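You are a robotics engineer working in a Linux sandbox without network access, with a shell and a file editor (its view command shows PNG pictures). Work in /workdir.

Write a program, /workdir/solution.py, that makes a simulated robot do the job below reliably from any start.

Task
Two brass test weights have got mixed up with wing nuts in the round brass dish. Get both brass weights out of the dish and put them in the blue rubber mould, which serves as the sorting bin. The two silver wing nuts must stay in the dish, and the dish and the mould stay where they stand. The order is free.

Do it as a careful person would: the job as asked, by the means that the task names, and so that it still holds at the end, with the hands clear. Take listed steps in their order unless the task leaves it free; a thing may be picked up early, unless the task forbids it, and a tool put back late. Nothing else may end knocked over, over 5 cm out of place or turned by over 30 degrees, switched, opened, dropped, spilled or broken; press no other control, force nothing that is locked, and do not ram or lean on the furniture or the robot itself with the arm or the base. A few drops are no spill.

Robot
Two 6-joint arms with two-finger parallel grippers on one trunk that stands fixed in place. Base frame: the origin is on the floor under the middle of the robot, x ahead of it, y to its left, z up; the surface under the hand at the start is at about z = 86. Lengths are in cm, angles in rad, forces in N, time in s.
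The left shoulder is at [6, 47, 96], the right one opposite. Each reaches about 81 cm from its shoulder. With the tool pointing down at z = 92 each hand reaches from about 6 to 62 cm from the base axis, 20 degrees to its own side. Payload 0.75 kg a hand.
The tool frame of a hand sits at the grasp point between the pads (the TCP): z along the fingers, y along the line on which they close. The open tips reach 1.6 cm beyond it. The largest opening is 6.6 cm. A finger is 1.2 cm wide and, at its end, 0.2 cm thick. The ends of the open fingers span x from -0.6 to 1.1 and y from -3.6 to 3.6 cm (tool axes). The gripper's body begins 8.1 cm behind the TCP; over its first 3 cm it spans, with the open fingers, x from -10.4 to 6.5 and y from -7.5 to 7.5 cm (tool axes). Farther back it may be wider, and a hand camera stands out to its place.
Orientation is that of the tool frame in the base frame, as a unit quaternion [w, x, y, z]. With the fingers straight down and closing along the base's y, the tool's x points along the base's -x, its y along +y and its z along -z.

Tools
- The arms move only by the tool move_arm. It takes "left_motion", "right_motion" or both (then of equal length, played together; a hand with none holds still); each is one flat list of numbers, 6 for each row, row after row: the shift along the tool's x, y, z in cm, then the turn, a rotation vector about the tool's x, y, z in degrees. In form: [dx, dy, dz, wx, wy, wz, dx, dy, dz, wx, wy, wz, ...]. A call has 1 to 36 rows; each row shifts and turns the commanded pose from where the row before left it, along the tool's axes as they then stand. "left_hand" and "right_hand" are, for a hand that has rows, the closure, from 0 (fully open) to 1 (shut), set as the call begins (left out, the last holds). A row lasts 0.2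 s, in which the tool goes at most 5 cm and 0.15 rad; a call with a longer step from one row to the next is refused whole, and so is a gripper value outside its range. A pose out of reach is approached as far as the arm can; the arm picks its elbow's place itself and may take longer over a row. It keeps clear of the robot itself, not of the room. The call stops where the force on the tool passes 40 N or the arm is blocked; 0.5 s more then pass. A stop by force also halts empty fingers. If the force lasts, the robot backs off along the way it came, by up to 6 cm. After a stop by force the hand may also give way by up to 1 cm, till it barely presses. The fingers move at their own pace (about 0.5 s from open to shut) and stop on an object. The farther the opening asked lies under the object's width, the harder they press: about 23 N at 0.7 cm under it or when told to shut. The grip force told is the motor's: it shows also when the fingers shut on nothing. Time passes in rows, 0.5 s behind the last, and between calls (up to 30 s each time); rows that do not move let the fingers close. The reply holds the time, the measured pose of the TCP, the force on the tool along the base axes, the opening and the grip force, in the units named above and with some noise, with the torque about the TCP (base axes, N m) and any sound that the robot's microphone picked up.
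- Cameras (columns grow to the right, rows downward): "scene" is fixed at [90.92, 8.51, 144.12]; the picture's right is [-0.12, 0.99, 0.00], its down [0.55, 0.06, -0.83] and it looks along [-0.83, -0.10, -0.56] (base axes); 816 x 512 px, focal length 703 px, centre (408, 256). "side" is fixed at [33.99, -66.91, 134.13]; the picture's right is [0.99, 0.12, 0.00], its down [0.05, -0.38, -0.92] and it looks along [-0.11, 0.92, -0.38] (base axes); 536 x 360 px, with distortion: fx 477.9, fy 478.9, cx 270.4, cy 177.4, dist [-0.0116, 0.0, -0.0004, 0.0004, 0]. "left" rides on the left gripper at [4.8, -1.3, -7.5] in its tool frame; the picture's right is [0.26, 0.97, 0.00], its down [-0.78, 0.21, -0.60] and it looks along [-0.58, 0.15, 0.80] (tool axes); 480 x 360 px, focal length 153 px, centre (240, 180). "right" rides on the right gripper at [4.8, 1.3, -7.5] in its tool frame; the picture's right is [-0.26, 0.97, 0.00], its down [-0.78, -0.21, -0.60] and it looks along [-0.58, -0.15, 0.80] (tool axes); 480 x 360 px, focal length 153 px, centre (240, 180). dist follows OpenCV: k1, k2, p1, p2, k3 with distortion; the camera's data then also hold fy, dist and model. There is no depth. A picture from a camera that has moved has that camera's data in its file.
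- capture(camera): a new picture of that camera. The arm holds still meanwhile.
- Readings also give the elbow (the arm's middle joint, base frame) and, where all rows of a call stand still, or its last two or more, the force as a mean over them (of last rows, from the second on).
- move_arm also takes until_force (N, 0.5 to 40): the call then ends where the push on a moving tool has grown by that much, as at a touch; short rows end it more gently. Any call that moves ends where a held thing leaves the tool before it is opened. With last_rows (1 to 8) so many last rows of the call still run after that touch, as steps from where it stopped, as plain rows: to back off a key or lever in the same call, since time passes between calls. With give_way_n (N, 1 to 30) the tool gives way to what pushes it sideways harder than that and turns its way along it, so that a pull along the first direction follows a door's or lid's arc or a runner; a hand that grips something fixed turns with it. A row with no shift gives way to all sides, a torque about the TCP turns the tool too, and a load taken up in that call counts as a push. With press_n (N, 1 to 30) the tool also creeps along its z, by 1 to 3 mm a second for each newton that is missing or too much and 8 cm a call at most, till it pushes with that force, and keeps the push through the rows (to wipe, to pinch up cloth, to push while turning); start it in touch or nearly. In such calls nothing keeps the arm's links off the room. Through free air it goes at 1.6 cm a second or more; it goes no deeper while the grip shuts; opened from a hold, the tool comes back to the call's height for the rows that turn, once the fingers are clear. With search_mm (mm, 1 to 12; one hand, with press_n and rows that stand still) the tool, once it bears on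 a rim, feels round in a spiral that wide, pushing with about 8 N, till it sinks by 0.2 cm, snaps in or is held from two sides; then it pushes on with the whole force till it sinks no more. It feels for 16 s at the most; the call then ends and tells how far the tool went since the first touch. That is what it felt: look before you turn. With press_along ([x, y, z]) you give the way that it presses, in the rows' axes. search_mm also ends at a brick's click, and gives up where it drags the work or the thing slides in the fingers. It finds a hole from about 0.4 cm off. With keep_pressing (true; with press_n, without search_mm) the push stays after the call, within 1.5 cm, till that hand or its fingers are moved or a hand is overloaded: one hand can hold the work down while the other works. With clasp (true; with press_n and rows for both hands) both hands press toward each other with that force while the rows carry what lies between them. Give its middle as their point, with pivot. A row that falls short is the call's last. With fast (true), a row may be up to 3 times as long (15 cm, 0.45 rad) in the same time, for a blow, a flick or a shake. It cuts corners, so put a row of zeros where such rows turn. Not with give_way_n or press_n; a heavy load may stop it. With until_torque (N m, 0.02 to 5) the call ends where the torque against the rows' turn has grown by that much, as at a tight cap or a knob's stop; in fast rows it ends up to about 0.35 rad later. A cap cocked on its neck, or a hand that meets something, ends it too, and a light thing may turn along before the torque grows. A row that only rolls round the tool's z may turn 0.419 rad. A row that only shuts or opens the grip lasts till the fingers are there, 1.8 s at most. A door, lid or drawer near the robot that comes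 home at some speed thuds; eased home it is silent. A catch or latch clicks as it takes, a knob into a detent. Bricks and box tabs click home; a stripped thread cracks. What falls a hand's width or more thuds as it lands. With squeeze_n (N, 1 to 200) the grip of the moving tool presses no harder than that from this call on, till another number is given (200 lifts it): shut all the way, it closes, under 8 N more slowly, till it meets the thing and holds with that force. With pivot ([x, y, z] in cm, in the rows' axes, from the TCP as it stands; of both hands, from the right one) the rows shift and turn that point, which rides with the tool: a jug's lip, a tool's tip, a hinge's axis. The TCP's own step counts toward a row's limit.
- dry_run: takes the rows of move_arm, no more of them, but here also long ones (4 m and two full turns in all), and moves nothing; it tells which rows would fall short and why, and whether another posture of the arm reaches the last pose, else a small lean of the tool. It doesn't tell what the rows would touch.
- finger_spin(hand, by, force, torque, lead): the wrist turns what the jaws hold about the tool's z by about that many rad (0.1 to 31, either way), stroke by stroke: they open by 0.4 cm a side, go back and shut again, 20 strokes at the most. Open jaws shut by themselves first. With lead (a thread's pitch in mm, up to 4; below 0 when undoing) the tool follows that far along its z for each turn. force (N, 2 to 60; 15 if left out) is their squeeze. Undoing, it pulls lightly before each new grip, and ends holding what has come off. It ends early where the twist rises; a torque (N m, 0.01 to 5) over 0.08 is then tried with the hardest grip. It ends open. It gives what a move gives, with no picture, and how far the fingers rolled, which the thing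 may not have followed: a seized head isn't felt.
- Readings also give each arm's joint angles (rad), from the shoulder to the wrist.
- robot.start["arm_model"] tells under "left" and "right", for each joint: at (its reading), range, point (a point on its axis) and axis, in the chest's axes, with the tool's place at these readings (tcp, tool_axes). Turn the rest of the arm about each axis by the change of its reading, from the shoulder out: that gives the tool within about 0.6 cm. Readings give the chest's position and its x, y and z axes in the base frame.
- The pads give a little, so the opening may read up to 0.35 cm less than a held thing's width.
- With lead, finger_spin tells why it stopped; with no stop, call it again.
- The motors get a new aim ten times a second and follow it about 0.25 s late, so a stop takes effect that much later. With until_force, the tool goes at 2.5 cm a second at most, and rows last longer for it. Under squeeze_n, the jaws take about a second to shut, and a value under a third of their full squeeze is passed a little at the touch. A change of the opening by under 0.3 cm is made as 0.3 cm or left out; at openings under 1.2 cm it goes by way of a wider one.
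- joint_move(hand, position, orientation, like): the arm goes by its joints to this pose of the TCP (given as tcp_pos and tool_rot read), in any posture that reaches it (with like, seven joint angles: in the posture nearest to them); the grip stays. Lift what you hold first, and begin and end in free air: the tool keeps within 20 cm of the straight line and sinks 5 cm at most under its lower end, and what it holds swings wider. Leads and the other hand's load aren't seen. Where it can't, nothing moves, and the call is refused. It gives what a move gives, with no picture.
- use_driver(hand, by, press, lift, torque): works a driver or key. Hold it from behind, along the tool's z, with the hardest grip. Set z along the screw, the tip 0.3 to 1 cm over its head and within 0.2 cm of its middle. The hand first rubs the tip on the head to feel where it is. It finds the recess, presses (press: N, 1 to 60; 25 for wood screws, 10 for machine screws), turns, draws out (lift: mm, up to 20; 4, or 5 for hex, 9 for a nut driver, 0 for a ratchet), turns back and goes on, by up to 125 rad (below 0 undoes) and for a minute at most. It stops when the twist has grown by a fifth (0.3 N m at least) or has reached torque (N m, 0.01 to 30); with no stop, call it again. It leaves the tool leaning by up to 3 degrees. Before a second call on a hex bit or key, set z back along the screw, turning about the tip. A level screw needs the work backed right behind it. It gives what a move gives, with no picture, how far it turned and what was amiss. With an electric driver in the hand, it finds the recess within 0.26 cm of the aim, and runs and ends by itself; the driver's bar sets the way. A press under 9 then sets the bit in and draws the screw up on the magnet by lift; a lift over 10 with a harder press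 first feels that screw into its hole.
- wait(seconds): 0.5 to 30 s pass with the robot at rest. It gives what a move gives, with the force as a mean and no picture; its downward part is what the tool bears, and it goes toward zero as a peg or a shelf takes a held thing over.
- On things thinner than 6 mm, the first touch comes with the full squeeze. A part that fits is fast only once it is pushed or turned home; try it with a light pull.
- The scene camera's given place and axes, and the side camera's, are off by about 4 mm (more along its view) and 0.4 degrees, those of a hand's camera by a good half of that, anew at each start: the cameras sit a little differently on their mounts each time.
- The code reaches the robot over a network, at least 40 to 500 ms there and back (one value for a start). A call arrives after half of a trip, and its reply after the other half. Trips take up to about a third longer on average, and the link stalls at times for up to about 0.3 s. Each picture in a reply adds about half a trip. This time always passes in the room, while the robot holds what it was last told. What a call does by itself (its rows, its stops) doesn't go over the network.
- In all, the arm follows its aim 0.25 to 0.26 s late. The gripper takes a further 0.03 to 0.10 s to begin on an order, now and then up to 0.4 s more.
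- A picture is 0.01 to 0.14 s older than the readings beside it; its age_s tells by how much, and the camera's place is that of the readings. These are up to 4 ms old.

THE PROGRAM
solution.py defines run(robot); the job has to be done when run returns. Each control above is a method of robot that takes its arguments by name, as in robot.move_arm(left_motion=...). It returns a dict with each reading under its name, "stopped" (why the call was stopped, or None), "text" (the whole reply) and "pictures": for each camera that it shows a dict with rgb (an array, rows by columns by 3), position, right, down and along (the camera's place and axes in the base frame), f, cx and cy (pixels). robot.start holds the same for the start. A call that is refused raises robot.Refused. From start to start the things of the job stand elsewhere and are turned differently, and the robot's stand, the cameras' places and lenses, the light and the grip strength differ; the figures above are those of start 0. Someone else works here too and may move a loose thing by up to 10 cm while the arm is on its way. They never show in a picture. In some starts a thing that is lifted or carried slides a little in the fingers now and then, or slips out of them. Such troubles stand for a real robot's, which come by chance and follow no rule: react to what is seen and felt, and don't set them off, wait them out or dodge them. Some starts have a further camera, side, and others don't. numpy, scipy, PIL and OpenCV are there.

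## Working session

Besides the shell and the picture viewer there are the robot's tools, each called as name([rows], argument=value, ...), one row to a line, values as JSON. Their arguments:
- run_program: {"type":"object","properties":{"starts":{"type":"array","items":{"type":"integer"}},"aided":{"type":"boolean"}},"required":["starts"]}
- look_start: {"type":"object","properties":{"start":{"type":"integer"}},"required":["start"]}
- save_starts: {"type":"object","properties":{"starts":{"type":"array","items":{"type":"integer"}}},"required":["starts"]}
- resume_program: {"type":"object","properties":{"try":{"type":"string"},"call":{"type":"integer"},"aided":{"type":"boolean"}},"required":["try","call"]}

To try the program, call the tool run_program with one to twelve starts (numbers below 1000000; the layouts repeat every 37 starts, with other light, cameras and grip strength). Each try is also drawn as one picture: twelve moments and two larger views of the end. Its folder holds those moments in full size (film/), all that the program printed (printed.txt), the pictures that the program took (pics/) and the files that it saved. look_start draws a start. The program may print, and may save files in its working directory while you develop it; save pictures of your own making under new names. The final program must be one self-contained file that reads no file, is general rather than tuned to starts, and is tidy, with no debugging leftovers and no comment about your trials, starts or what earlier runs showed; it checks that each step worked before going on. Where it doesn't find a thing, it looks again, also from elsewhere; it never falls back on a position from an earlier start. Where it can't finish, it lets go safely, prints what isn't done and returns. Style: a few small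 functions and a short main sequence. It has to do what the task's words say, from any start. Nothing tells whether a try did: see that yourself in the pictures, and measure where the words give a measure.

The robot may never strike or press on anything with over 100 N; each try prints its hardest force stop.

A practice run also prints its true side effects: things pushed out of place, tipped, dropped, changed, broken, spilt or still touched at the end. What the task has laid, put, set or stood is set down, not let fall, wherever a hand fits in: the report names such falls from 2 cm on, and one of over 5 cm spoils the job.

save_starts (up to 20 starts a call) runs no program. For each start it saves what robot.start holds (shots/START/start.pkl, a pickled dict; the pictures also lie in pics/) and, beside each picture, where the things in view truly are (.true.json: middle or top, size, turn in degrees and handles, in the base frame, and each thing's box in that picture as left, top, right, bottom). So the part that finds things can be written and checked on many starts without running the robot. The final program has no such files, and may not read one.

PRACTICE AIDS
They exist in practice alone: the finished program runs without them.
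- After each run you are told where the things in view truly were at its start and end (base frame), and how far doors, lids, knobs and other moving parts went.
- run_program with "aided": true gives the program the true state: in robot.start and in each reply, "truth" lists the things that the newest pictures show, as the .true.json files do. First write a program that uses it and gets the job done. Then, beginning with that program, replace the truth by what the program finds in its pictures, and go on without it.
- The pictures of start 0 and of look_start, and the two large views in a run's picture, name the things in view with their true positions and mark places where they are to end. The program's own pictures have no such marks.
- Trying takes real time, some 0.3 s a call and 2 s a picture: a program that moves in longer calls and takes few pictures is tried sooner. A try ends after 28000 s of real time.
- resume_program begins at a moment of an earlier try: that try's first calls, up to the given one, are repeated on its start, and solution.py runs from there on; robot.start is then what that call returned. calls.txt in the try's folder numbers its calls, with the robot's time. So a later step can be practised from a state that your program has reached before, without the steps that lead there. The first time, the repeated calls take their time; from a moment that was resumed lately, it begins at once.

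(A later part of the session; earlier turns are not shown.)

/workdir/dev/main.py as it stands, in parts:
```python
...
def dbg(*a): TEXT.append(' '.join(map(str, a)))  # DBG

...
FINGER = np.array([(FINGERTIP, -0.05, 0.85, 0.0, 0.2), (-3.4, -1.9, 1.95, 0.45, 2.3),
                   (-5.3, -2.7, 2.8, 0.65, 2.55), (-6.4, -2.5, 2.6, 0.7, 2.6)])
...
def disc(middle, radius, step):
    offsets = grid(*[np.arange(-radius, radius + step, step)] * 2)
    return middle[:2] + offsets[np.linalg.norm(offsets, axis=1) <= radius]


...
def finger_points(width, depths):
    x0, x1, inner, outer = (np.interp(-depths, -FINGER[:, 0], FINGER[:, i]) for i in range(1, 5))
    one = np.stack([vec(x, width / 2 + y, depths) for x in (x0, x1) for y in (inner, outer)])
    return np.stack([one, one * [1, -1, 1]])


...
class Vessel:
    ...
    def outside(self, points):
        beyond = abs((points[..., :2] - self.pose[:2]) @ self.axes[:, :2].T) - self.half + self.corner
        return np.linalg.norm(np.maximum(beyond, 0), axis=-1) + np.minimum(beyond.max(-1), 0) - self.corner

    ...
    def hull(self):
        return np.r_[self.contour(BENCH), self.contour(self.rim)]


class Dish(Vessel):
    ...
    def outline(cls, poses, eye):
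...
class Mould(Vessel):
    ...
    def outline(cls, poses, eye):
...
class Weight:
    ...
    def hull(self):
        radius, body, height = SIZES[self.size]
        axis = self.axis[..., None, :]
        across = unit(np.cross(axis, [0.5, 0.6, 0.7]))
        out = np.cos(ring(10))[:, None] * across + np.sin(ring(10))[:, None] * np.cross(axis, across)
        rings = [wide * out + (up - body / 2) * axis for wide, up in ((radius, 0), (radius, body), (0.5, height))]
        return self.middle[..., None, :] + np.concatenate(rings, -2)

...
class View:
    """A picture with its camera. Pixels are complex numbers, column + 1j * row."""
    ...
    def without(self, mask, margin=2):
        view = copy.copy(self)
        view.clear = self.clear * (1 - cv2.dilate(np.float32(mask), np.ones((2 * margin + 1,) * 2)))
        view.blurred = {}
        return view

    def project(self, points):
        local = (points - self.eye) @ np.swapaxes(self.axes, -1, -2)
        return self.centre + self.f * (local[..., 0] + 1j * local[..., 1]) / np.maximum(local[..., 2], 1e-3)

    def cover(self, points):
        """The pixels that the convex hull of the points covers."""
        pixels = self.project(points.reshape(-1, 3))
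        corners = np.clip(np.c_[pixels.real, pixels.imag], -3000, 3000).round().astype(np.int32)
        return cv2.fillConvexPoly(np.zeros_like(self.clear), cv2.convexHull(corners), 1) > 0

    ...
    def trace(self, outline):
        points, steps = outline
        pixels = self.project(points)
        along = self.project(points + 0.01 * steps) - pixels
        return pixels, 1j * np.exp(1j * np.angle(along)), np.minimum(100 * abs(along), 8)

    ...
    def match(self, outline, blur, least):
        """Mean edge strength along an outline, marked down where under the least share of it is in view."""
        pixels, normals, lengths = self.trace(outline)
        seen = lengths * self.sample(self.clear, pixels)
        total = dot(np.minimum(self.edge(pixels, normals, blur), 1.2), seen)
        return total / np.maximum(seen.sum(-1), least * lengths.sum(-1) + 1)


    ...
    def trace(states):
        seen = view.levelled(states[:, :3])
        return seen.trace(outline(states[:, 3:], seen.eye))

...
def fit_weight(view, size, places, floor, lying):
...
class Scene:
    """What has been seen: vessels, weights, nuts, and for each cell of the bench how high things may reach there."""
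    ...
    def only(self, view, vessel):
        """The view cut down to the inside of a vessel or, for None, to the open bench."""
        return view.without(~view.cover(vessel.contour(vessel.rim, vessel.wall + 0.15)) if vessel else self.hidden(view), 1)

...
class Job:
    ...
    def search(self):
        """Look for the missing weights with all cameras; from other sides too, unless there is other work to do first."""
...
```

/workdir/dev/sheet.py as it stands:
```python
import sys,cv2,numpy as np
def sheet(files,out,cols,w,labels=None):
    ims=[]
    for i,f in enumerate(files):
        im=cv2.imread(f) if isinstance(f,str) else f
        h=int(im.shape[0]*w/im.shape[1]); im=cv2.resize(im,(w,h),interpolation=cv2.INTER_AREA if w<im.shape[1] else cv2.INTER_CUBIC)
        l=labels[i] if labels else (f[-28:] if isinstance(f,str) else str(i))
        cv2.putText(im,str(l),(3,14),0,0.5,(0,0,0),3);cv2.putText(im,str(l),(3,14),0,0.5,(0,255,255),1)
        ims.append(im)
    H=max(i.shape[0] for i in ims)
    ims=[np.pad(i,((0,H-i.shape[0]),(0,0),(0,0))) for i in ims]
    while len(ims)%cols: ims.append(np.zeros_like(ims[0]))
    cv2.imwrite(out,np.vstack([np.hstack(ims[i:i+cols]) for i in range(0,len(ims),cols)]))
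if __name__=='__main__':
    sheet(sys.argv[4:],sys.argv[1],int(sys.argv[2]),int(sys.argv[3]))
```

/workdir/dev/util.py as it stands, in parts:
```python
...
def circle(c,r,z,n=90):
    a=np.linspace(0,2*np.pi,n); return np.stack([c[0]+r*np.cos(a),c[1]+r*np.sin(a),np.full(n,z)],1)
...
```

```bash
cd /workdir; cat > dev/slips.py <<'E'
import glob,re,sys,numpy as np
for d in sorted(glob.glob('runs/%s*'%sys.argv[1])):
    try: L=open(d+'/dbg.txt').read().split('\n')
    except: continue
    for i,l in enumerate(L):
        m=re.match(r'\s+gripped ([\d.]+) span ([\d.]+) held \[(.*?)\] \[(.*?)\]',l)
        if m:
            mid=np.array(m[3].split(),float); ax=np.array(m[4].split(),float)
            out='?'
            for k in L[i+1:]:
                if 'left the tool' in k: out='SLIP '+re.search(r'row \d+',k)[0]+(' lift' if k==L[i+1] else ' later');break
                if 'release' in k: out='ok';break
                if 'SETBACK' in k: out=k;break
            w=float(m[1]); body=2.5 if w>2.3 else 2.1
            top=mid+ax*body/2
            tipx=mid[0]+ax[0]*(1.6-mid[2])/ax[2] if abs(ax[2])>0.3 else np.nan
            print(d[5:],w,'top x %.2f z %.2f  tipx %.2f'%(top[0],top[2],tipx),mid,ax,out)
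E
python3 dev/slips.py 01
```

```text
013_start0 2.1 top x -0.00 z 0.62  tipx 0.51 [0.48 0.09 1.55] [-0.46  0.03 -0.89] ok
013_start0 2.51 top x -0.16 z 0.07  tipx 0.64 [ 0.42 -0.05  1.18] [-0.46 -0.   -0.89] SETBACK the mould is no longer where it was
013_start1 2.48 top x 0.46 z 0.36  tipx 0.50 [ 0.5  -0.04  1.61] [-0.03  0.   -1.  ] ok
013_start1 2.51 top x -0.30 z 0.45  tipx 0.46 [ 0.39 -0.1   1.49] [-0.55  0.02 -0.83] ok
013_start1 2.08 top x -0.02 z 0.21  tipx 0.29 [ 0.21 -0.02  1.24] [-0.22 -0.   -0.98] ok
013_start1 2.08 top x 0.21 z 0.57  tipx 0.65 [ 0.62 -0.03  1.54] [-0.39  0.   -0.92] ok
013_start10 2.09 top x -0.31 z 0.83  tipx 0.60 [0.49 0.06 1.51] [-0.76  0.01 -0.65] ok
013_start10 2.1 top x -0.23 z 0.40  tipx 0.34 [0.22 0.05 1.34] [-0.43  0.01 -0.9 ] SETBACK the mould is no longer where it was
013_start10 2.51 top x 0.76 z 1.28  tipx 0.90 [1.25 0.11 2.43] [-0.39  0.02 -0.92] ok
013_start3 2.48 top x 0.48 z 0.31  tipx 0.48 [ 0.48 -0.    1.56] [ 0.    0.02 -1.  ] SETBACK the weight slipped out
013_start3 2.48 top x 0.69 z 0.09  tipx 0.64 [0.65 0.04 1.34] [ 0.03  0.   -1.  ] SETBACK the weight slipped out
013_start3 2.48 top x 0.71 z 0.35  tipx 0.68 [0.68 0.03 1.6 ] [ 0.02  0.01 -1.  ] ok
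013_start3 2.08 top x 0.02 z 0.35  tipx 0.41 [ 0.33 -0.01  1.35] [-0.3  -0.01 -0.95] ok
013_start7 2.48 top x 0.53 z 1.01  tipx 0.69 [ 0.86 -0.05  2.21] [-0.26  0.   -0.96] ok
013_start7 2.05 top x 0.24 z 0.62  tipx 0.86 [0.8  0.02 1.51] [-0.53  0.   -0.85] ok
014_start16 2.46 top x 0.40 z 0.74  tipx 0.64 [ 0.73 -0.15  1.95] [-0.26  0.01 -0.97] ok
014_start16 2.5 top x 0.13 z 0.34  tipx 0.27 [ 0.27 -0.12  1.58] [-0.11 -0.   -0.99] ok
014_start16 2.08 top x 0.01 z 0.43  tipx 0.67 [0.52 0.01 1.34] [-0.49  0.02 -0.87] ok
014_start16 2.08 top x 0.24 z 0.23  tipx 0.37 [ 0.34 -0.12  1.28] [-0.1  0.  -1. ] ok
014_start19 2.51 top x 0.52 z 0.78  tipx 0.69 [0.78 0.07 2.01] [-0.21  0.01 -0.98] ok
014_start19 2.48 top x -0.55 z 0.46  tipx 0.64 [0.35 0.08 1.32] [-0.72 -0.   -0.69] ok
014_start19 2.08 top x -0.10 z 0.62  tipx 0.43 [ 0.4  -0.15  1.54] [-0.48  0.   -0.88] ok
014_start19 2.08 top x -0.06 z 0.69  tipx 0.67 [ 0.6  -0.07  1.51] [-0.63  0.01 -0.78] ok
014_start22 2.5 top x 0.47 z 0.27  tipx 0.33 [0.34 0.07 1.51] [ 0.1  -0.   -0.99] ok
014_start22 2.08 top x -0.01 z 0.51  tipx 0.27 [ 0.25 -0.01  1.53] [-0.25 -0.01 -0.97] ok
014_start24 2.48 top x 0.73 z 0.12  tipx 0.55 [ 0.58 -0.05  1.36] [ 0.12  0.02 -0.99] SLIP row 7 lift
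014_start24 2.08 top x -0.02 z 0.33  tipx 0.39 [0.3  0.05 1.33] [-0.3   0.02 -0.95] ok
014_start24 2.48 top x 0.18 z 0.28  tipx 0.44 [0.42 0.11 1.51] [-0.19 -0.01 -0.98] SLIP row 5 lift
014_start24 2.48 top x 0.00 z 0.25  tipx 0.33 [ 0.3  -0.02  1.46] [-0.24  0.   -0.97] ok
014_start25 2.49 top x -0.10 z 0.18  tipx 0.58 [ 0.44 -0.13  1.3 ] [-0.43 -0.01 -0.9 ] ok
014_start25 2.09 top x -0.09 z 0.70  tipx 0.26 [0.29 0.04 1.68] [-0.36 -0.01 -0.93] ok
014_start26 2.5 top x -0.21 z 0.22  tipx 0.49 [0.35 0.04 1.33] [-0.45 -0.   -0.89] ok
014_start26 2.08 top x 0.05 z 0.35  tipx 0.42 [ 0.35 -0.12  1.36] [-0.29  0.01 -0.96] ok
014_start29 2.5 top x 0.58 z 0.22  tipx 0.52 [ 0.53 -0.05  1.47] [ 0.04  0.02 -1.  ] ok
014_start29 2.11 top x 0.26 z 0.56  tipx 0.56 [ 0.55 -0.08  1.57] [-0.28  0.01 -0.96] SLIP row 7 lift
014_start29 2.11 top x -0.02 z 0.32  tipx 0.46 [ 0.35 -0.03  1.31] [-0.35 -0.   -0.94] ok
014_start32 2.48 top x 0.55 z 0.79  tipx 0.86 [1.   0.14 1.95] [-0.36 -0.01 -0.93] SLIP row 5 lift
014_start32 2.06 top x -0.24 z 0.71  tipx 0.78 [0.55 0.11 1.4 ] [-0.75  0.01 -0.66] SLIP row 5 later
014_start32 2.1 top x -1.06 z 1.41  tipx -1.35 [-0.19 -0.03  0.83] [-0.83 -0.08  0.55] SLIP row 7 lift
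016_start12 2.47 top x 0.56 z 0.46  tipx 0.73 [0.74 0.11 1.7 ] [-0.14  0.   -0.99] ok
016_start12 2.51 top x -0.16 z 0.60  tipx 0.41 [0.46 0.06 1.69] [-0.5   0.   -0.87] ok
016_start12 2.09 top x -0.17 z 0.31  tipx 0.44 [ 0.28 -0.04  1.26] [-0.43  0.   -0.9 ] SLIP row 6 lift
016_start12 2.09 top x -0.46 z -0.12  tipx 0.25 [-0.06  0.02  0.85] [-0.38  0.   -0.92] ok
016_start12 2.09 top x -0.03 z 0.65  tipx 0.63 [0.57 0.07 1.51] [-0.57  0.02 -0.82] SLIP row 12 later
016_start13 2.48 top x 0.18 z 0.27  tipx 0.38 [0.37 0.18 1.51] [-0.15 -0.   -0.99] ok
016_start13 2.06 top x -0.01 z 0.08  tipx 0.65 [ 0.41 -0.06  1.05] [-0.4  -0.   -0.92] ok
016_start21 2.48 top x 0.64 z 0.22  tipx 0.64 [0.64 0.02 1.47] [-0.    0.02 -1.  ] ok
016_start21 2.08 top x 0.02 z 0.32  tipx 0.35 [ 0.28 -0.04  1.34] [-0.25  0.   -0.97] SLIP row 5 lift
016_start21 2.08 top x 0.12 z 0.09  tipx 0.54 [0.4 0.  1.1] [-0.27  0.   -0.96] ok
016_start27 2.5 top x 0.61 z 0.38  tipx 0.62 [ 0.62 -0.11  1.63] [-0.01 -0.01 -1.  ] ok
016_start27 2.08 top x 0.17 z 0.70  tipx 0.52 [ 0.55 -0.13  1.68] [-0.36 -0.   -0.93] ok
016_start32 2.48 top x 0.69 z 0.63  tipx 1.07 [1.14 0.26 1.79] [-0.36  0.   -0.93] ok
016_start32 2.48 top x 0.30 z -0.24  tipx 0.45 [ 0.4  -0.05  1.01] [-0.08  0.   -1.  ] ok
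016_start32 2.06 top x -0.42 z 0.86  tipx 0.43 [0.37 0.21 1.55] [-0.75 -0.   -0.66] ok
016_start32 2.06 top x -0.09 z 0.32  tipx 0.46 [ 0.33 -0.07  1.29] [-0.4  -0.01 -0.92] ok
016_start33 2.48 top x 0.44 z 0.24  tipx 0.56 [ 0.55 -0.01  1.49] [-0.09  0.01 -1.  ] ok
016_start33 2.48 top x 0.14 z 0.42  tipx 0.49 [0.5  0.21 1.62] [-0.29  0.01 -0.96] ok
016_start33 2.07 top x 0.11 z 0.17  tipx 0.75 [ 0.54 -0.03  1.13] [-0.41 -0.   -0.91] ok
016_start33 2.07 top x 0.13 z 0.31  tipx 0.50 [0.42 0.04 1.32] [-0.28  0.03 -0.96] ok
016_start35 2.5 top x 0.57 z 0.98  tipx 0.67 [0.78 0.02 2.22] [-0.17  0.01 -0.99] ok
016_start35 2.09 top x 0.07 z 0.60  tipx 0.60 [0.56 0.17 1.52] [-0.47 -0.   -0.88] ok
016_start39 2.5 top x 0.59 z 0.87  tipx 0.71 [ 0.79 -0.09  2.11] [-0.16  0.01 -0.99] SLIP row 2 later
016_start39 2.11 top x -0.06 z 0.47  tipx 0.49 [ 0.4  -0.08  1.42] [-0.44 -0.01 -0.9 ] SLIP row 7 lift
016_start39 2.07 top x 0.18 z 0.51  tipx 0.68 [ 0.62 -0.11  1.47] [-0.42  0.01 -0.91] ok
016_start39 3.43 top x -0.91 z 1.14  tipx -1.76 [-0.03  0.36  0.66] [-0.7   0.6   0.38] ok
016_start39 2.46 top x -1.03 z 0.71  tipx nan [0.2  0.28 0.49] [-0.98 -0.02  0.18] ok
016_start39 2.5 top x -0.99 z 1.38  tipx -1.39 [ 0.11 -0.    0.78] [-0.88 -0.    0.48] ok
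016_start39 2.5 top x -0.90 z 0.67  tipx nan [0.34 0.03 0.49] [-0.99 -0.01  0.14] SLIP row 5 lift
016_start39 3.55 top x 0.42 z 0.44  tipx nan [ 0.34 -0.24  0.65] [ 0.06  0.98 -0.17] SLIP row 7 lift
016_start39 2.5 top x -0.99 z 1.01  tipx nan [ 0.24 -0.06  0.77] [-0.98 -0.01  0.19] ok
016_start44 2.48 top x 0.49 z 1.09  tipx 0.62 [ 0.8  -0.03  2.3 ] [-0.25  0.   -0.97] SLIP row 5 lift
016_start44 2.48 top x 0.83 z 0.81  tipx 1.09 [1.22 0.09 2.  ] [-0.31  0.   -0.95] SLIP row 7 lift
016_start44 2.48 top x 0.71 z 0.98  tipx 0.86 [ 1.01 -0.    2.19] [-0.24  0.   -0.97] SLIP row 7 lift
016_start44 2.08 top x 0.42 z 0.91  tipx 0.84 [0.96 0.11 1.81] [-0.51  0.   -0.86] SLIP row 7 lift
016_start44 3.12 top x 0.66 z 1.09  tipx nan [0.63 0.43 0.99] [ 0.02 -1.    0.08] ok
016_start44 2.48 top x -0.82 z 2.00  tipx 0.29 [0.35 0.39 1.58] [-0.94  0.01  0.34] SLIP row 6 lift
016_start44 0.0 top x 0.45 z 0.29  tipx 1.15 [0.94 0.19 1.21] [-0.47 -0.01 -0.88] SETBACK the grip missed the weight's body
016_start44 2.48 top x -1.10 z 1.23  tipx -2.24 [0.09 0.22 0.84] [-0.95 -0.01  0.31] ok
016_start47 2.05 top x -0.81 z 0.58  tipx 0.25 [-0.05  0.06  1.31] [-0.72  0.01 -0.7 ] ok
016_start47 2.08 top x -0.19 z 0.13  tipx 0.41 [ 0.21 -0.01  1.11] [-0.38 -0.02 -0.93] SLIP row 6 lift
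016_start47 2.08 top x -0.05 z 0.48  tipx 0.48 [ 0.4  -0.02  1.43] [-0.43 -0.01 -0.9 ] ok
016_start47 2.5 top x 0.64 z 0.87  tipx 0.96 [ 1.14 -0.25  2.02] [-0.4  -0.   -0.92] ok
016_start47 2.5 top x 0.22 z -0.16  tipx 0.66 [ 0.52 -0.13  1.05] [-0.24  0.01 -0.97] ok
016_start6 2.48 top x 0.60 z 0.24  tipx 0.68 [0.67 0.02 1.49] [-0.06  0.02 -1.  ] ok
016_start6 2.07 top x 0.10 z 0.36  tipx 0.61 [ 0.5  -0.12  1.33] [-0.38  0.01 -0.92] ok
016_start9 2.49 top x 0.57 z 0.58  tipx 0.69 [0.72 0.19 1.82] [-0.12  0.01 -0.99] ok
016_start9 2.08 top x 0.56 z 0.72  tipx 0.78 [ 0.82 -0.05  1.74] [-0.25  0.01 -0.97] ok
```

View /workdir/runs/016_start44/film.png

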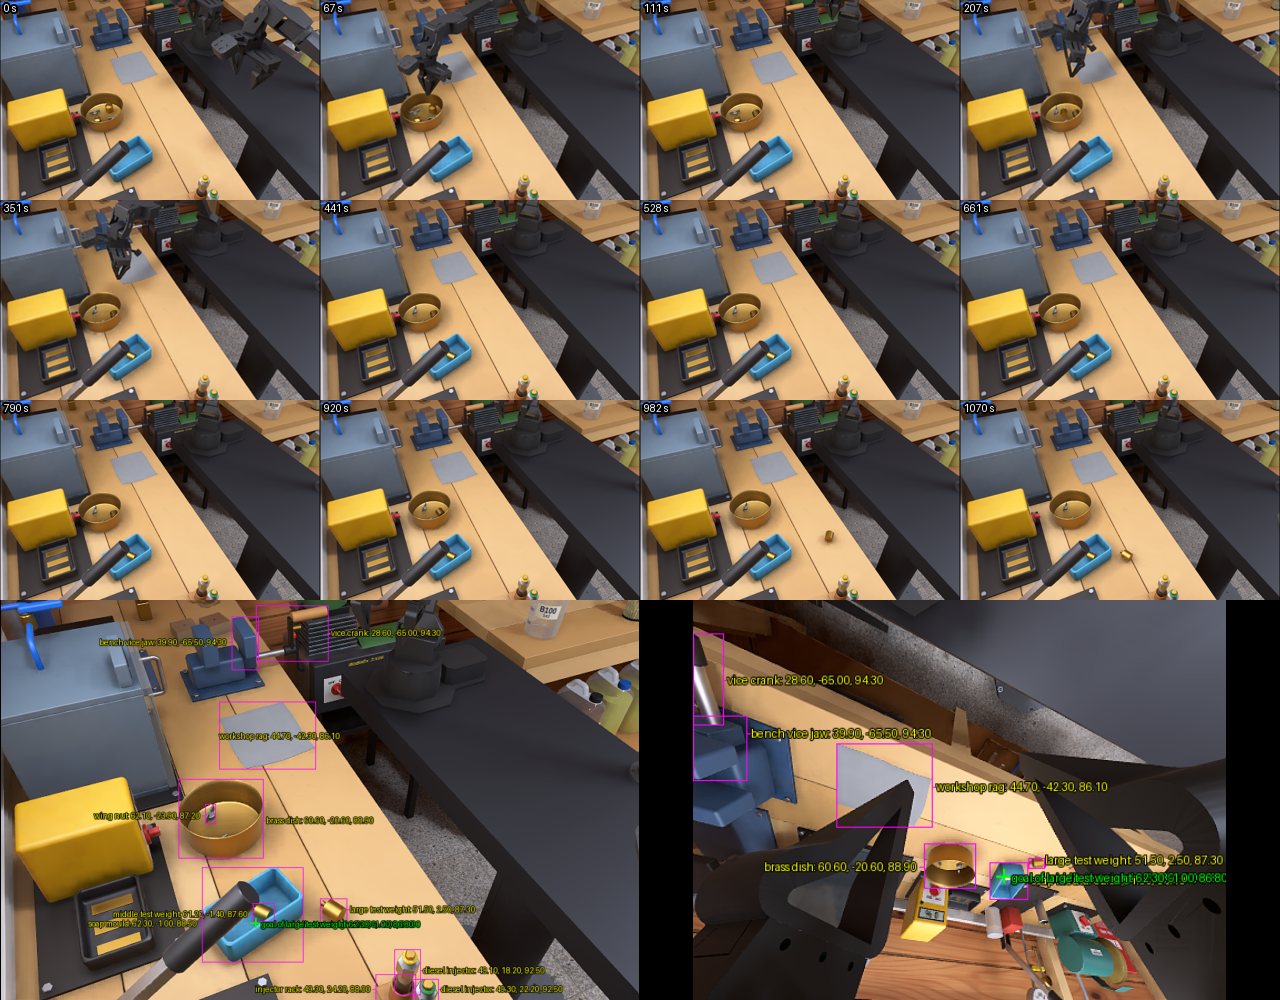

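```bash
cd /workdir; cat > dev/slides.py <<'E'
import glob,re,sys,numpy as np
np.set_printoptions(precision=2,suppress=True)
for d in sorted(glob.glob('runs/%s*'%sys.argv[1])):
    try: L=open(d+'/dbg.txt').read().split('\n')
    except: continue
    for i,l in enumerate(L):
        m=re.match(r'\s+gripped ([\d.]+) span ([\d.]+) held \[(.*?)\] \[(.*?)\]',l)
        if m:
            mid=np.array(m[3].split(),float); ax=np.array(m[4].split(),float)
            H=[]
            for k in L[i+1:]:
                h=re.match(r'\s+hold \[(.*?)\] \[(.*?)\] width ([\d.]+)',k)
                if h: H.append(np.r_[np.array(h[1].split(),float)-mid,np.array(h[2].split(),float)[0]-ax[0],float(h[3])-float(m[1])])
                if 'release' in k or 'SETBACK' in k: break
            if H: print(d[5:],m[1],'z %.2f'%mid[2],'dx dz',np.array(H)[:,0],np.array(H)[:,2],'dax %.2f dw %.2f'%tuple(H[-1][3:]))
            else: print(d[5:],m[1],'z %.2f'%mid[2],'   ---',k[:40])
E
python3 dev/slides.py 01[46]
```

```text
014_start16 2.46 z 1.95 dx dz [-0.02 -0.03 -0.06  0.19] [-0.18 -0.24 -0.39 -0.1 ] dax -0.03 dw 0.00
014_start16 2.5 z 1.58 dx dz [0.07 0.06 0.06 0.07] [-0.15 -0.11 -0.17 -0.28] dax 0.01 dw 0.00
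014_start16 2.08 z 1.34 dx dz [0.11 0.18 0.06 0.12] [0.14 0.3  0.26 0.27] dax -0.06 dw -0.03
014_start16 2.08 z 1.28 dx dz [-0.11 -0.05 -0.27 -0.74] [0.32 0.12 0.18 0.61] dax 0.15 dw 0.00
014_start19 2.51 z 2.01 dx dz [-0.05 -0.03 -0.03 -0.01] [-0.1  -0.12 -0.14 -0.15] dax -0.01 dw 0.00
014_start19 2.48 z 1.32 dx dz [-0.12 -0.21 -0.63 -0.67] [0.27 0.37 0.89 0.82] dax 0.03 dw 0.00
014_start19 2.08 z 1.54 dx dz [0.06 0.   0.05 0.  ] [-0.04  0.1  -0.06  0.03] dax -0.04 dw 0.00
014_start19 2.08 z 1.51 dx dz [-0.16 -0.1  -0.08 -0.06] [0.52 0.16 0.15 0.12] dax 0.00 dw 0.00
014_start22 2.5 z 1.51 dx dz [0.01 0.03 0.04 0.01] [-0.06 -0.03  0.01 -0.14] dax 0.07 dw 0.00
014_start22 2.08 z 1.53 dx dz [ 0.05  0.05 -0.02  0.08] [-0.13 -0.07  0.07 -0.15] dax 0.01 dw 0.00
014_start24 2.48 z 1.36    --- SETBACK the weight slipped out
014_start24 2.08 z 1.33 dx dz [0.3  0.13 0.11 0.13] [0.56 0.96 1.08 1.02] dax -0.05 dw 0.00
014_start24 2.48 z 1.51    --- SETBACK the weight slipped out
014_start24 2.48 z 1.46 dx dz [ 0.05 -0.05 -0.07 -0.21] [-0.05  0.25  0.33  0.22] dax 0.05 dw 0.00
014_start25 2.49 z 1.30 dx dz [0.05 0.09 0.13 0.  ] [0.47 0.3  0.45 0.58] dax 0.03 dw 0.00
014_start25 2.09 z 1.68 dx dz [ 0.06  0.08 -0.17  0.12] [-0.09 -0.06  0.25 -0.16] dax 0.02 dw 0.00
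014_start26 2.5 z 1.33 dx dz [0.13 0.12 0.06 0.12] [0.18 0.1  0.07 0.12] dax 0.01 dw 0.00
014_start26 2.08 z 1.36 dx dz [-0.18 -0.05 -0.15 -0.24] [0.3  0.33 0.26 0.22] dax -0.05 dw 0.00
014_start29 2.5 z 1.47 dx dz [ 0.07  0.   -0.2  -0.14] [0.47 0.42 0.76 0.76] dax 0.02 dw 0.00
014_start29 2.11 z 1.57    --- SETBACK the weight slipped out
014_start29 2.11 z 1.31 dx dz [-0.16 -0.11 -0.05 -0.06] [ 0.09 -0.03  0.    0.01] dax 0.00 dw 0.00
014_start32 2.48 z 1.95    --- SETBACK the weight slipped out
014_start32 2.06 z 1.40    --- SETBACK the weight slipped out
014_start32 2.1 z 0.83    --- SETBACK the weight slipped out
016_start12 2.47 z 1.70 dx dz [-0.04  0.07  0.03  0.06] [0.21 0.07 0.14 0.25] dax -0.02 dw 0.00
016_start12 2.51 z 1.69 dx dz [ 0.15  0.15 -0.16 -0.16] [0.29 0.39 0.69 0.69] dax 0.03 dw 0.00
016_start12 2.09 z 1.26    --- SETBACK the weight slipped out
016_start12 2.09 z 0.85 dx dz [0.24 0.3  0.4  0.39] [0.37 0.41 0.56 0.6 ] dax -0.01 dw 0.00
016_start12 2.09 z 1.51    --- SETBACK the weight slipped out
016_start13 2.48 z 1.51 dx dz [ 0.16  0.23 -0.27 -0.65] [0.   0.12 0.41 0.92] dax 0.11 dw 0.00
016_start13 2.06 z 1.05 dx dz [-0.01  0.    0.03  0.07] [ 0.1   0.05 -0.09 -0.02] dax 0.01 dw 0.00
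016_start21 2.48 z 1.47 dx dz [-0.05 -0.03 -0.03 -0.03] [ 0.13 -0.1  -0.1  -0.1 ] dax -0.22 dw 0.00
016_start21 2.08 z 1.34    --- SETBACK the weight slipped out
016_start21 2.08 z 1.10 dx dz [-0.11 -0.17 -0.06 -0.13] [0.39 0.58 0.22 0.52] dax -0.05 dw 0.00
016_start27 2.5 z 1.63 dx dz [-0.15 -0.12 -0.41 -0.3 ] [0.15 0.07 0.19 0.13] dax 0.06 dw 0.00
016_start27 2.08 z 1.68 dx dz [0.02 0.01 0.   0.  ] [ 0.02 -0.02  0.04  0.11] dax -0.02 dw 0.00
016_start32 2.48 z 1.79 dx dz [-0.13 -0.15 -0.07 -0.15] [0.27 0.25 0.14 0.22] dax -0.01 dw 0.00
016_start32 2.48 z 1.01 dx dz [-0.06 -0.04 -0.17 -0.31] [0.03 0.02 0.16 0.15] dax 0.11 dw 0.00
016_start32 2.06 z 1.55 dx dz [-0.03  0.    0.01  0.02] [0.17 0.06 0.02 0.01] dax -0.04 dw 0.00
016_start32 2.06 z 1.29 dx dz [0.08 0.11 0.21 0.27] [0.28 0.35 0.16 0.25] dax 0.01 dw 0.04
016_start33 2.48 z 1.49 dx dz [-0.05  0.03  0.07  0.05] [-0.04  0.02  0.    0.08] dax 0.00 dw 0.00
016_start33 2.48 z 1.62 dx dz [-0.22 -0.22 -0.19 -0.05] [-0.29 -0.21 -0.2  -0.14] dax 0.02 dw 0.00
016_start33 2.07 z 1.13 dx dz [0.12 0.12 0.12 0.07] [0.24 0.34 0.26 0.28] dax 0.01 dw 0.00
016_start33 2.07 z 1.32 dx dz [ 0.05 -0.11 -0.04  0.07] [0.04 0.24 0.43 0.2 ] dax 0.01 dw 0.00
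016_start35 2.5 z 2.22 dx dz [ 0.11 -0.01 -0.24 -0.24] [-0.18 -0.06  0.13  0.13] dax 0.10 dw 0.00
016_start35 2.09 z 1.52 dx dz [-0.09  0.01 -0.19 -0.16] [0.08 0.26 0.43 0.06] dax -0.01 dw 0.00
016_start39 2.5 z 2.11    --- SETBACK the weight slipped out
016_start39 2.11 z 1.42    --- SETBACK the weight slipped out
016_start39 2.07 z 1.47 dx dz [0.03 0.03 0.09 0.15] [0.35 0.44 0.37 0.23] dax -0.05 dw 0.00
016_start39 3.43 z 0.66 dx dz [-0.04 -0.09  0.01  0.05] [ 0.06  0.14  0.16 -0.02] dax -0.14 dw -0.93
016_start39 2.46 z 0.49 dx dz [0.16 0.04 0.05 0.  ] [-0.04  0.07  0.13  0.19] dax 1.97 dw 0.04
016_start39 2.5 z 0.78 dx dz [-0.06 -0.02  0.02 -0.1 ] [-0.05 -0.07  0.07  0.12] dax 0.01 dw 0.00
016_start39 2.5 z 0.49    --- SETBACK the weight slipped out
016_start39 3.55 z 0.65    --- SETBACK the weight slipped out
016_start39 2.5 z 0.77 dx dz [0.16 0.2  0.16 0.22] [ 0.09  0.29 -0.04  0.06] dax -0.01 dw 0.00
016_start44 2.48 z 2.30    --- SETBACK the weight slipped out
016_start44 2.48 z 2.00    --- SETBACK the weight slipped out
016_start44 2.48 z 2.19    --- SETBACK the weight slipped out
016_start44 2.08 z 1.81    --- SETBACK the weight slipped out
016_start44 3.12 z 0.99 dx dz [-0.47 -0.49 -0.24  0.02] [0.23 0.39 0.26 0.3 ] dax 0.01 dw 0.00
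016_start44 2.48 z 1.58    --- SETBACK the weight slipped out
016_start44 0.0 z 1.21    --- SETBACK the grip missed the weight's bod
016_start44 2.48 z 0.84 dx dz [0.06 0.05 0.1  0.07] [-0.1  -0.04  0.1  -0.05] dax 0.00 dw 0.00
016_start47 2.05 z 1.31 dx dz [ 0.04  0.02  0.05 -0.03] [-0.16  0.1  -0.09  0.  ] dax -0.04 dw 0.03
016_start47 2.08 z 1.11    --- SETBACK the weight slipped out
016_start47 2.08 z 1.43 dx dz [-0.14 -0.1  -0.05 -0.03] [0.24 0.12 0.04 0.18] dax -0.09 dw 0.00
016_start47 2.5 z 2.02 dx dz [-0.16 -0.11 -0.15 -0.21] [0.19 0.25 0.19 0.18] dax -0.03 dw 0.00
016_start47 2.5 z 1.05 dx dz [ 0.08  0.11 -0.12 -0.28] [0.09 0.06 0.05 0.12] dax 0.22 dw 0.00
016_start6 2.48 z 1.49 dx dz [-0.11 -0.08 -0.25 -0.56] [0.16 0.27 0.2  0.63] dax 0.04 dw 0.00
016_start6 2.07 z 1.33 dx dz [-0.07  0.    0.    0.09] [ 0.03 -0.15 -0.27 -0.23] dax 0.01 dw 0.00
016_start9 2.49 z 1.82 dx dz [-0.06 -0.1   0.04  0.01] [ 0.    0.14 -0.13 -0.18] dax 0.01 dw 0.00
016_start9 2.08 z 1.74 dx dz [-0.05 -0.03 -0.01 -0.05] [ 0.18  0.17  0.   -0.08] dax 0.01 dw 0.00
```

```bash
cd /workdir; cat dev/v9.py; cat dev/v8.py | head -30; python3 - <<'E'
import pickle,numpy as np
np.set_printoptions(precision=1,suppress=True)
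LOG,M=pickle.load(open('runs/016_start44/log.pkl','rb'))
for i,l in enumerate(LOG[:60]): print(i,l[0],l[2],l[3][0],l[4],end=' | ' if i%2==0 else '\n')
print(len(LOG))
E
```

```text
from v8 import *
def draw(v,outl,im,k=1,col=(0,0,255)):
    px,n,l=v.trace(outl)
    for p,w in zip(px.ravel(),l.ravel()):
        if w>0 and abs(p)<3000: cv2.circle(im,(int((p.real+.5)*k),int((p.imag+.5)*k)),1,col,-1)
def show(run,idx,k=1.0):
    LOG=pickle.load(open(f'/workdir/runs/{run}/log.pkl','rb'))[0];ims=[]
    for i in idx:
        e=LOG[i];v=logview(e[1]);im=cv2.resize(v.rgb[:,:,::-1],None,fx=k,fy=k,interpolation=cv2.INTER_CUBIC)
        for kind,p in zip((Dish,Mould),e[5]):
            if kind.name==e[0]: draw(v,kind.outline(p[None],v.eye),im,k)
        ims.append(im)
    return ims
def nlooks(run,line):
    return None
if __name__=='__main__':
    ims=[];L=[]
    for a in sys.argv[2:]:
        run,idx=a.split(':');idx=[int(i) for i in idx.split(',')]
        ims+=show(run,idx,1.3);L+=[f'{run} {i}' for i in idx]
    sheet(ims,'/workdir/dev/a.png',int(sys.argv[1]),620,L)
from v7 import *
def logview(d):
    v=View({'rgb':d['rgb'],'f':d['f'],'cx':d['centre'].real+.5,'cy':d['centre'].imag+.5,'position':d['eye'],'right':d['axes'][0],'down':d['axes'][1],'along':d['axes'][2]})
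    v.pivot,v.level=d['pivot'],d['level'];return v
if __name__=='__main__':
  ims=[];L=[]
  for r,s in (('011',0),('011',1),('011',3),('011',7),('011',10),('007',24)):
    LOG=pickle.load(open(f'../runs/{r}_start{s}/log.pkl','rb'))
    if isinstance(LOG,tuple): LOG=LOG[0]
    for e in (LOG[0],LOG[1]) if s!=24 else LOG[5:7]+LOG[-1:]+LOG[9:12]:
        v=logview(e[1]);m=bench_top(v,vessels(s))
        im=v.rgb[:,:,::-1].copy();im[m]=im[m]*[1,0.9,0.4];ims.append(im);L.append(s)
  sheet(ims,'a.png',4,420,L)
0 dish right [ 59.8 -22.1  98.4] 6.6 | 1 dish right [ 60.1 -22.5  96.6] 4.0
2 dish right [ 61.2 -22.3  93. ] 4.0 | 3 dish right [ 61.4 -22.3  91.1] 4.0
4 dish right [ 61.4 -22.2  89.7] 4.0 | 5 dish right [ 59.8 -22.4  99.5] 6.6
6 dish right [ 60.4 -21.9  96.2] 3.4 | 7 dish right [ 60.7 -22.   92.8] 3.4
8 dish right [ 60.7 -21.9  90.8] 3.4 | 9 dish right [ 60.6 -22.   89.7] 3.4
10 dish right [ 59.8 -22.2  99.2] 6.6 | 11 dish right [ 58.8 -22.3  96.1] 3.8
12 dish right [ 60.2 -21.5  93. ] 3.8 | 13 dish right [ 60.4 -21.3  90.4] 3.8
14 dish right [ 60.8 -21.3  89.6] 3.8 | 15 dish right [ 59.8 -22.4  99.1] 6.56
16 mould left [55.   6.7 99.8] 6.6 | 17 dish right [ 65.3 -19.2  96. ] 3.36
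18 dish right [ 65.6 -19.3  92.4] 3.36 | 19 dish right [ 65.9 -18.9  90.3] 3.36
20 dish right [ 66.  -18.9  89.5] 3.36 | 21 dish right [ 60.2 -22.3  99.2] 6.6
22 mould left [55.3  6.1 99.6] 6.6 | 23 dish right [ 61.5 -23.1  95.5] 4.48
24 dish right [ 62.9 -22.2  91.8] 4.48 | 25 dish right [ 62.7 -21.7  89.9] 4.48
26 dish right [ 62.9 -21.8  88.5] 4.48 | 27 mould right [58.5 -1.2 96.9] 3.12
28 mould right [59.  -1.1 93.7] 3.12 | 29 mould right [59.7 -0.3 91.6] 3.12
30 mould right [56.6 -6.  99.2] 6.6 | 31 mould right [56.6 -6.  99.3] 6.6
32 dish right [ 60.  -22.3  98.4] 6.6 | 33 mould right [ 52.3 -10.9  99.5] 6.6
34 dish right [ 60.4 -25.4  98.7] 6.6 | 35 dish right [ 58.1 -18.7  94.7] 4.4
36 dish right [ 58.8 -18.4  91.9] 4.4 | 37 dish right [ 59.5 -17.7  89.5] 4.4
38 dish right [ 60.  -17.4  88.9] 4.48 | 39 dish right [ 60.8 -22.4  99.2] 6.6
40 mould right [54.7 -6.8 99.8] 6.6 | 41 dish right [ 59.2 -21.1  95.3] 3.2
42 dish right [ 60.7 -22.3  99.2] 6.6 | 43 mould right [54.6 -6.9 99.3] 6.6
44 dish right [ 59.  -21.1  95. ] 3.12 | 45 dish right [ 60.7 -22.4  99. ] 6.6
46 mould right [54.5 -7.  99.1] 6.6 | 47 dish right [ 59.2 -20.8  95.3] 3.2
48 dish right [ 60.6 -22.2  99. ] 6.6 | 49 mould right [54.6 -6.8 99.4] 6.6
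50 dish right [ 59.1 -20.8  95.3] 3.2 | 51 dish right [ 60.7 -22.1  99.1] 6.6
52 mould right [54.6 -6.8 99.1] 6.6 | 53 dish right [ 59.2 -20.9  95.5] 3.4
54 dish right [ 60.7 -22.2  99.3] 6.6 | 55 mould right [54.6 -6.9 99.1] 6.6
56 dish right [ 59.2 -20.9  95. ] 3.2 | 57 dish right [ 60.6 -22.1  99. ] 6.6
58 mould right [54.9 -6.9 99.8] 6.6 | 59 dish right [ 59.1 -20.8  95.1] 3.12
107
```

```bash
cd /workdir; cat > dev/crop.py <<'E'
# crops of logged looks round their vessel
import sys,pickle,numpy as np,cv2
sys.path.insert(0,'/workdir/dev')
from main import *
from sheet import sheet
def logview(d):
    v=View({'rgb':d['rgb'],'f':d['f'],'cx':d['centre'].real+.5,'cy':d['centre'].imag+.5,'position':d['eye'],'right':d['axes'][0],'down':d['axes'][1],'along':d['axes'][2]})
    v.pivot,v.level=d['pivot'],d['level'];return v
_c={}
def load(run):
    if run not in _c: _c[run]=pickle.load(open(f'/workdir/runs/{run}/log.pkl','rb'))[0]
    return _c[run]
def entry(run,i):
    e=load(run)[i];v=logview(e[1]);ves=Dish(e[5][0]) if e[0]=='dish' else Mould(e[5][1])
    pos,rot=e[3]
    for f in finger_points(e[4],FINGER[:,0]): v=v.without(v.cover(pos+f@rot.T),3)
    return v,ves,e
def crop(v,pts,size=420,outl=(),pad=6):
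    px=v.project(pts);x0,x1,y0,y1=px.real.min()-pad,px.real.max()+pad,px.imag.min()-pad,px.imag.max()+pad
    x0,y0=max(x0,0),max(y0,0);x1,y1=min(x1,v.rgb.shape[1]),min(y1,v.rgb.shape[0])
    s=max(x1-x0,y1-y0);k=size/s
    M=np.array([[k,0,-k*x0],[0,k,-k*y0]])
    im=cv2.warpAffine(v.rgb[:,:,::-1].copy(),M,(size,size),flags=cv2.INTER_CUBIC)
    for o,col in outl:
        p,n,l=v.trace(o)
        for q,w in zip(p.ravel(),l.ravel()):
            if w>0: cv2.circle(im,(int(k*(q.real-x0)),int(k*(q.imag-y0))),1,col,-1)
    return im
def wout(w,v,col=(0,0,255)): return w.outline(np.r_[w.middle,w.axis][None],v.eye),col
if __name__=='__main__':
    ims=[];L=[]
    for a in sys.argv[2:]:
        run,idx=a.split(':')
        for i in map(int,idx.split(',')):
            v,ves,e=entry(run,i);ims.append(crop(v,ves.hull()));L.append(f'{run} {i}')
    sheet(ims,'/workdir/dev/a.png',int(sys.argv[1]),420,L)
E
python3 dev/crop.py 4 016_start44:10,15,21,30,32,34,35,39,41,42,33,40
```

```text
(no output)
```

View /workdir/dev/a.png

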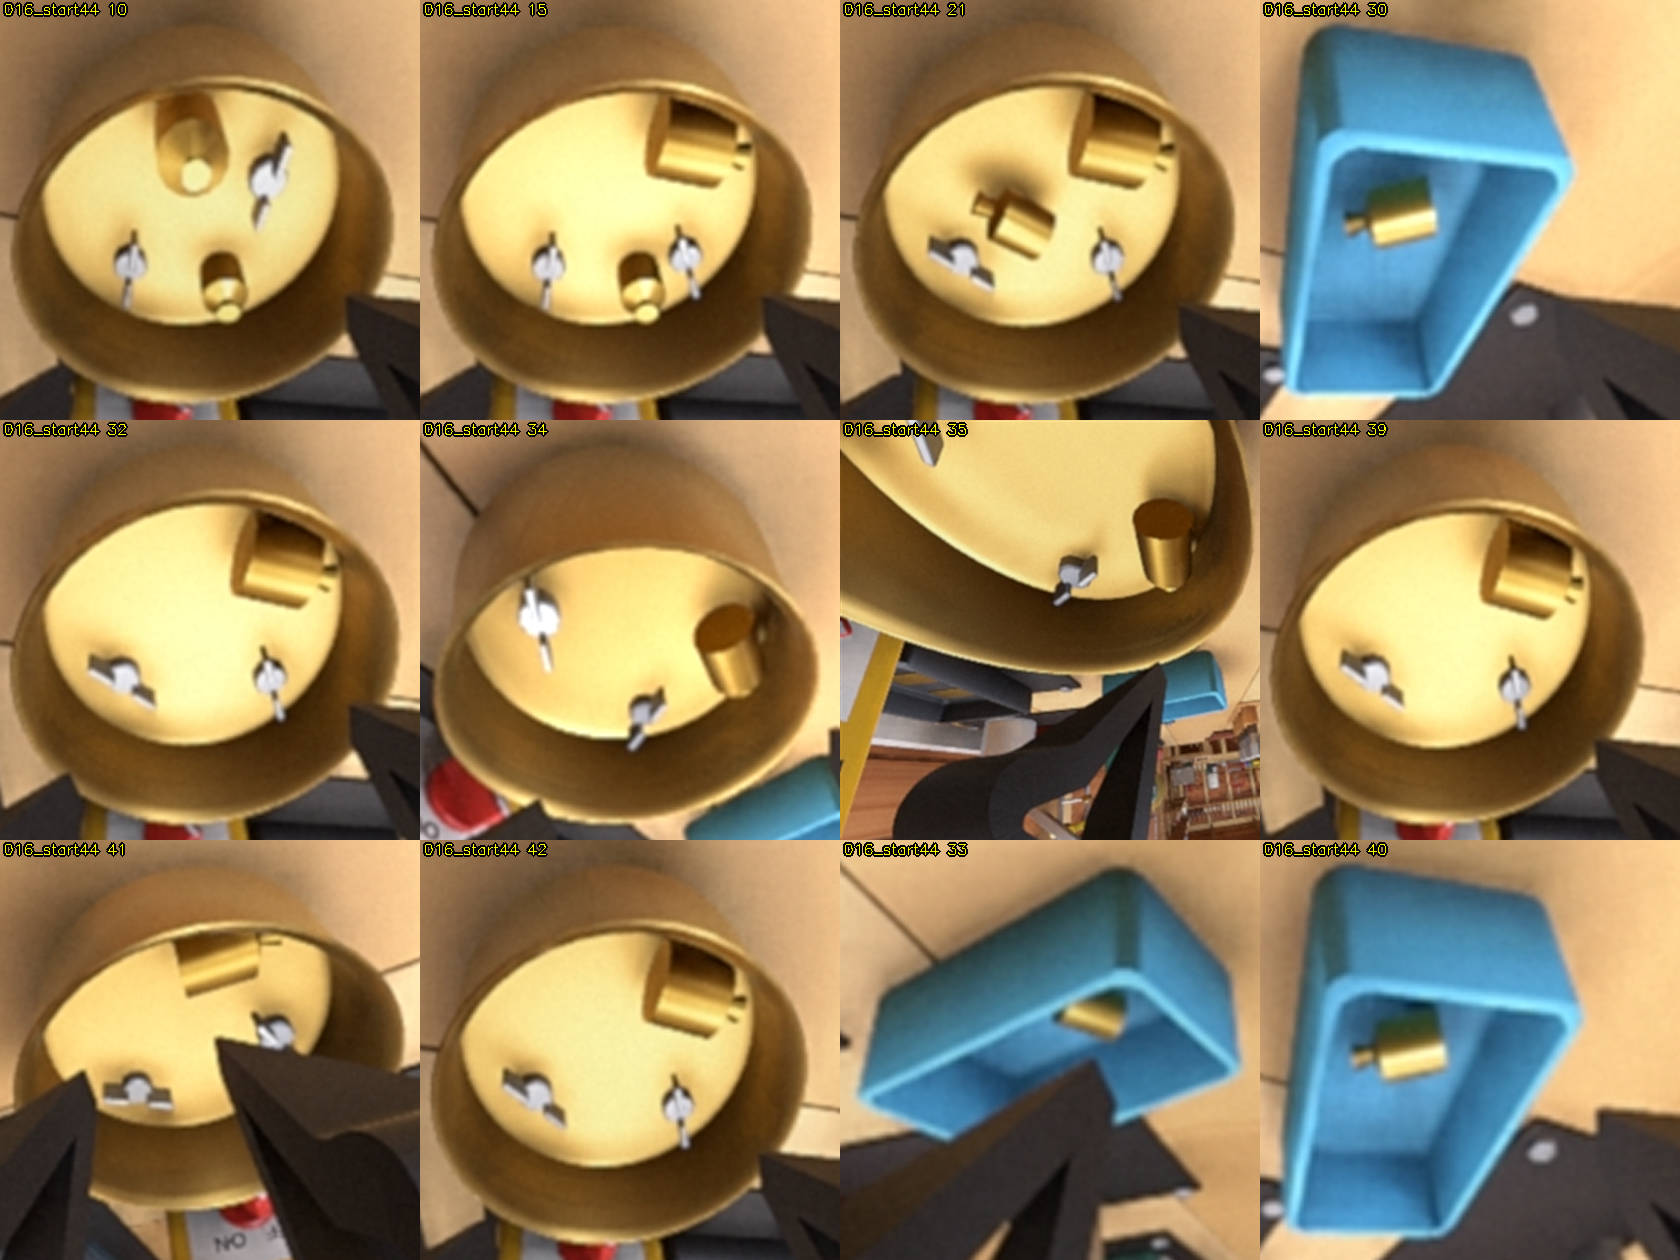

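```bash
cd /workdir; cat > dev/t20.py <<'E'
from crop import *
ims=[];L=[]
for run,i in [('016_start44',k) for k in (15,21,30,32,34,35,40,41)]:
    v,ves,e=entry(run,i);sc=Scene();sc.vessels={type(ves):ves}
    u=sc.only(v,ves)
    places=disc(ves.middle,6,0.33);places=places[ves.outside(places)<-ves.wall-0.9]
    size='small' if ves.name=='mould' or i==21 else 'large'
    w=fit_weight(u,size,places,ves.floor,True)
    print(i,w)
    ims.append(crop(v,w.hull(),420,[wout(w,v)],14));L.append(f'{i} {w.score:.2f}')
sheet(ims,'/workdir/dev/a.png',4,420,L)
E
python3 dev/t20.py
```

```text
15 Weight(size='large', middle=array([ 66.31, -18.81,  87.69]), axis=array([0.91, 0.41, 0.09]), score=np.float64(0.4453001124003264))
21 Weight(size='small', middle=array([ 63.46, -21.29,  87.51]), axis=array([-0.25, -0.96, -0.08]), score=np.float64(0.7494716024509627))
30 Weight(size='small', middle=array([61.07, -1.25, 87.6 ]), axis=array([ 0.55, -0.83,  0.03]), score=np.float64(0.5394520230270293))
32 Weight(size='large', middle=array([ 59.39, -18.66,  87.7 ]), axis=array([0.08, 1.  , 0.05]), score=np.float64(0.4501819070751678))
34 Weight(size='large', middle=array([ 59.43, -18.69,  87.68]), axis=array([0.17, 0.98, 0.08]), score=np.float64(0.7468538191338641))
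35 Weight(size='large', middle=array([ 59.49, -18.85,  87.67]), axis=array([0.08, 1.  , 0.04]), score=np.float64(0.779222412384909))
40 Weight(size='small', middle=array([61.47, -1.17, 87.59]), axis=array([ 0.54, -0.84,  0.05]), score=np.float64(0.36294938385300957))
41 Weight(size='large', middle=array([ 62.4 , -18.84,  87.7 ]), axis=array([ 0.94, -0.35,  0.01]), score=np.float64(0.37230200601400343))
```

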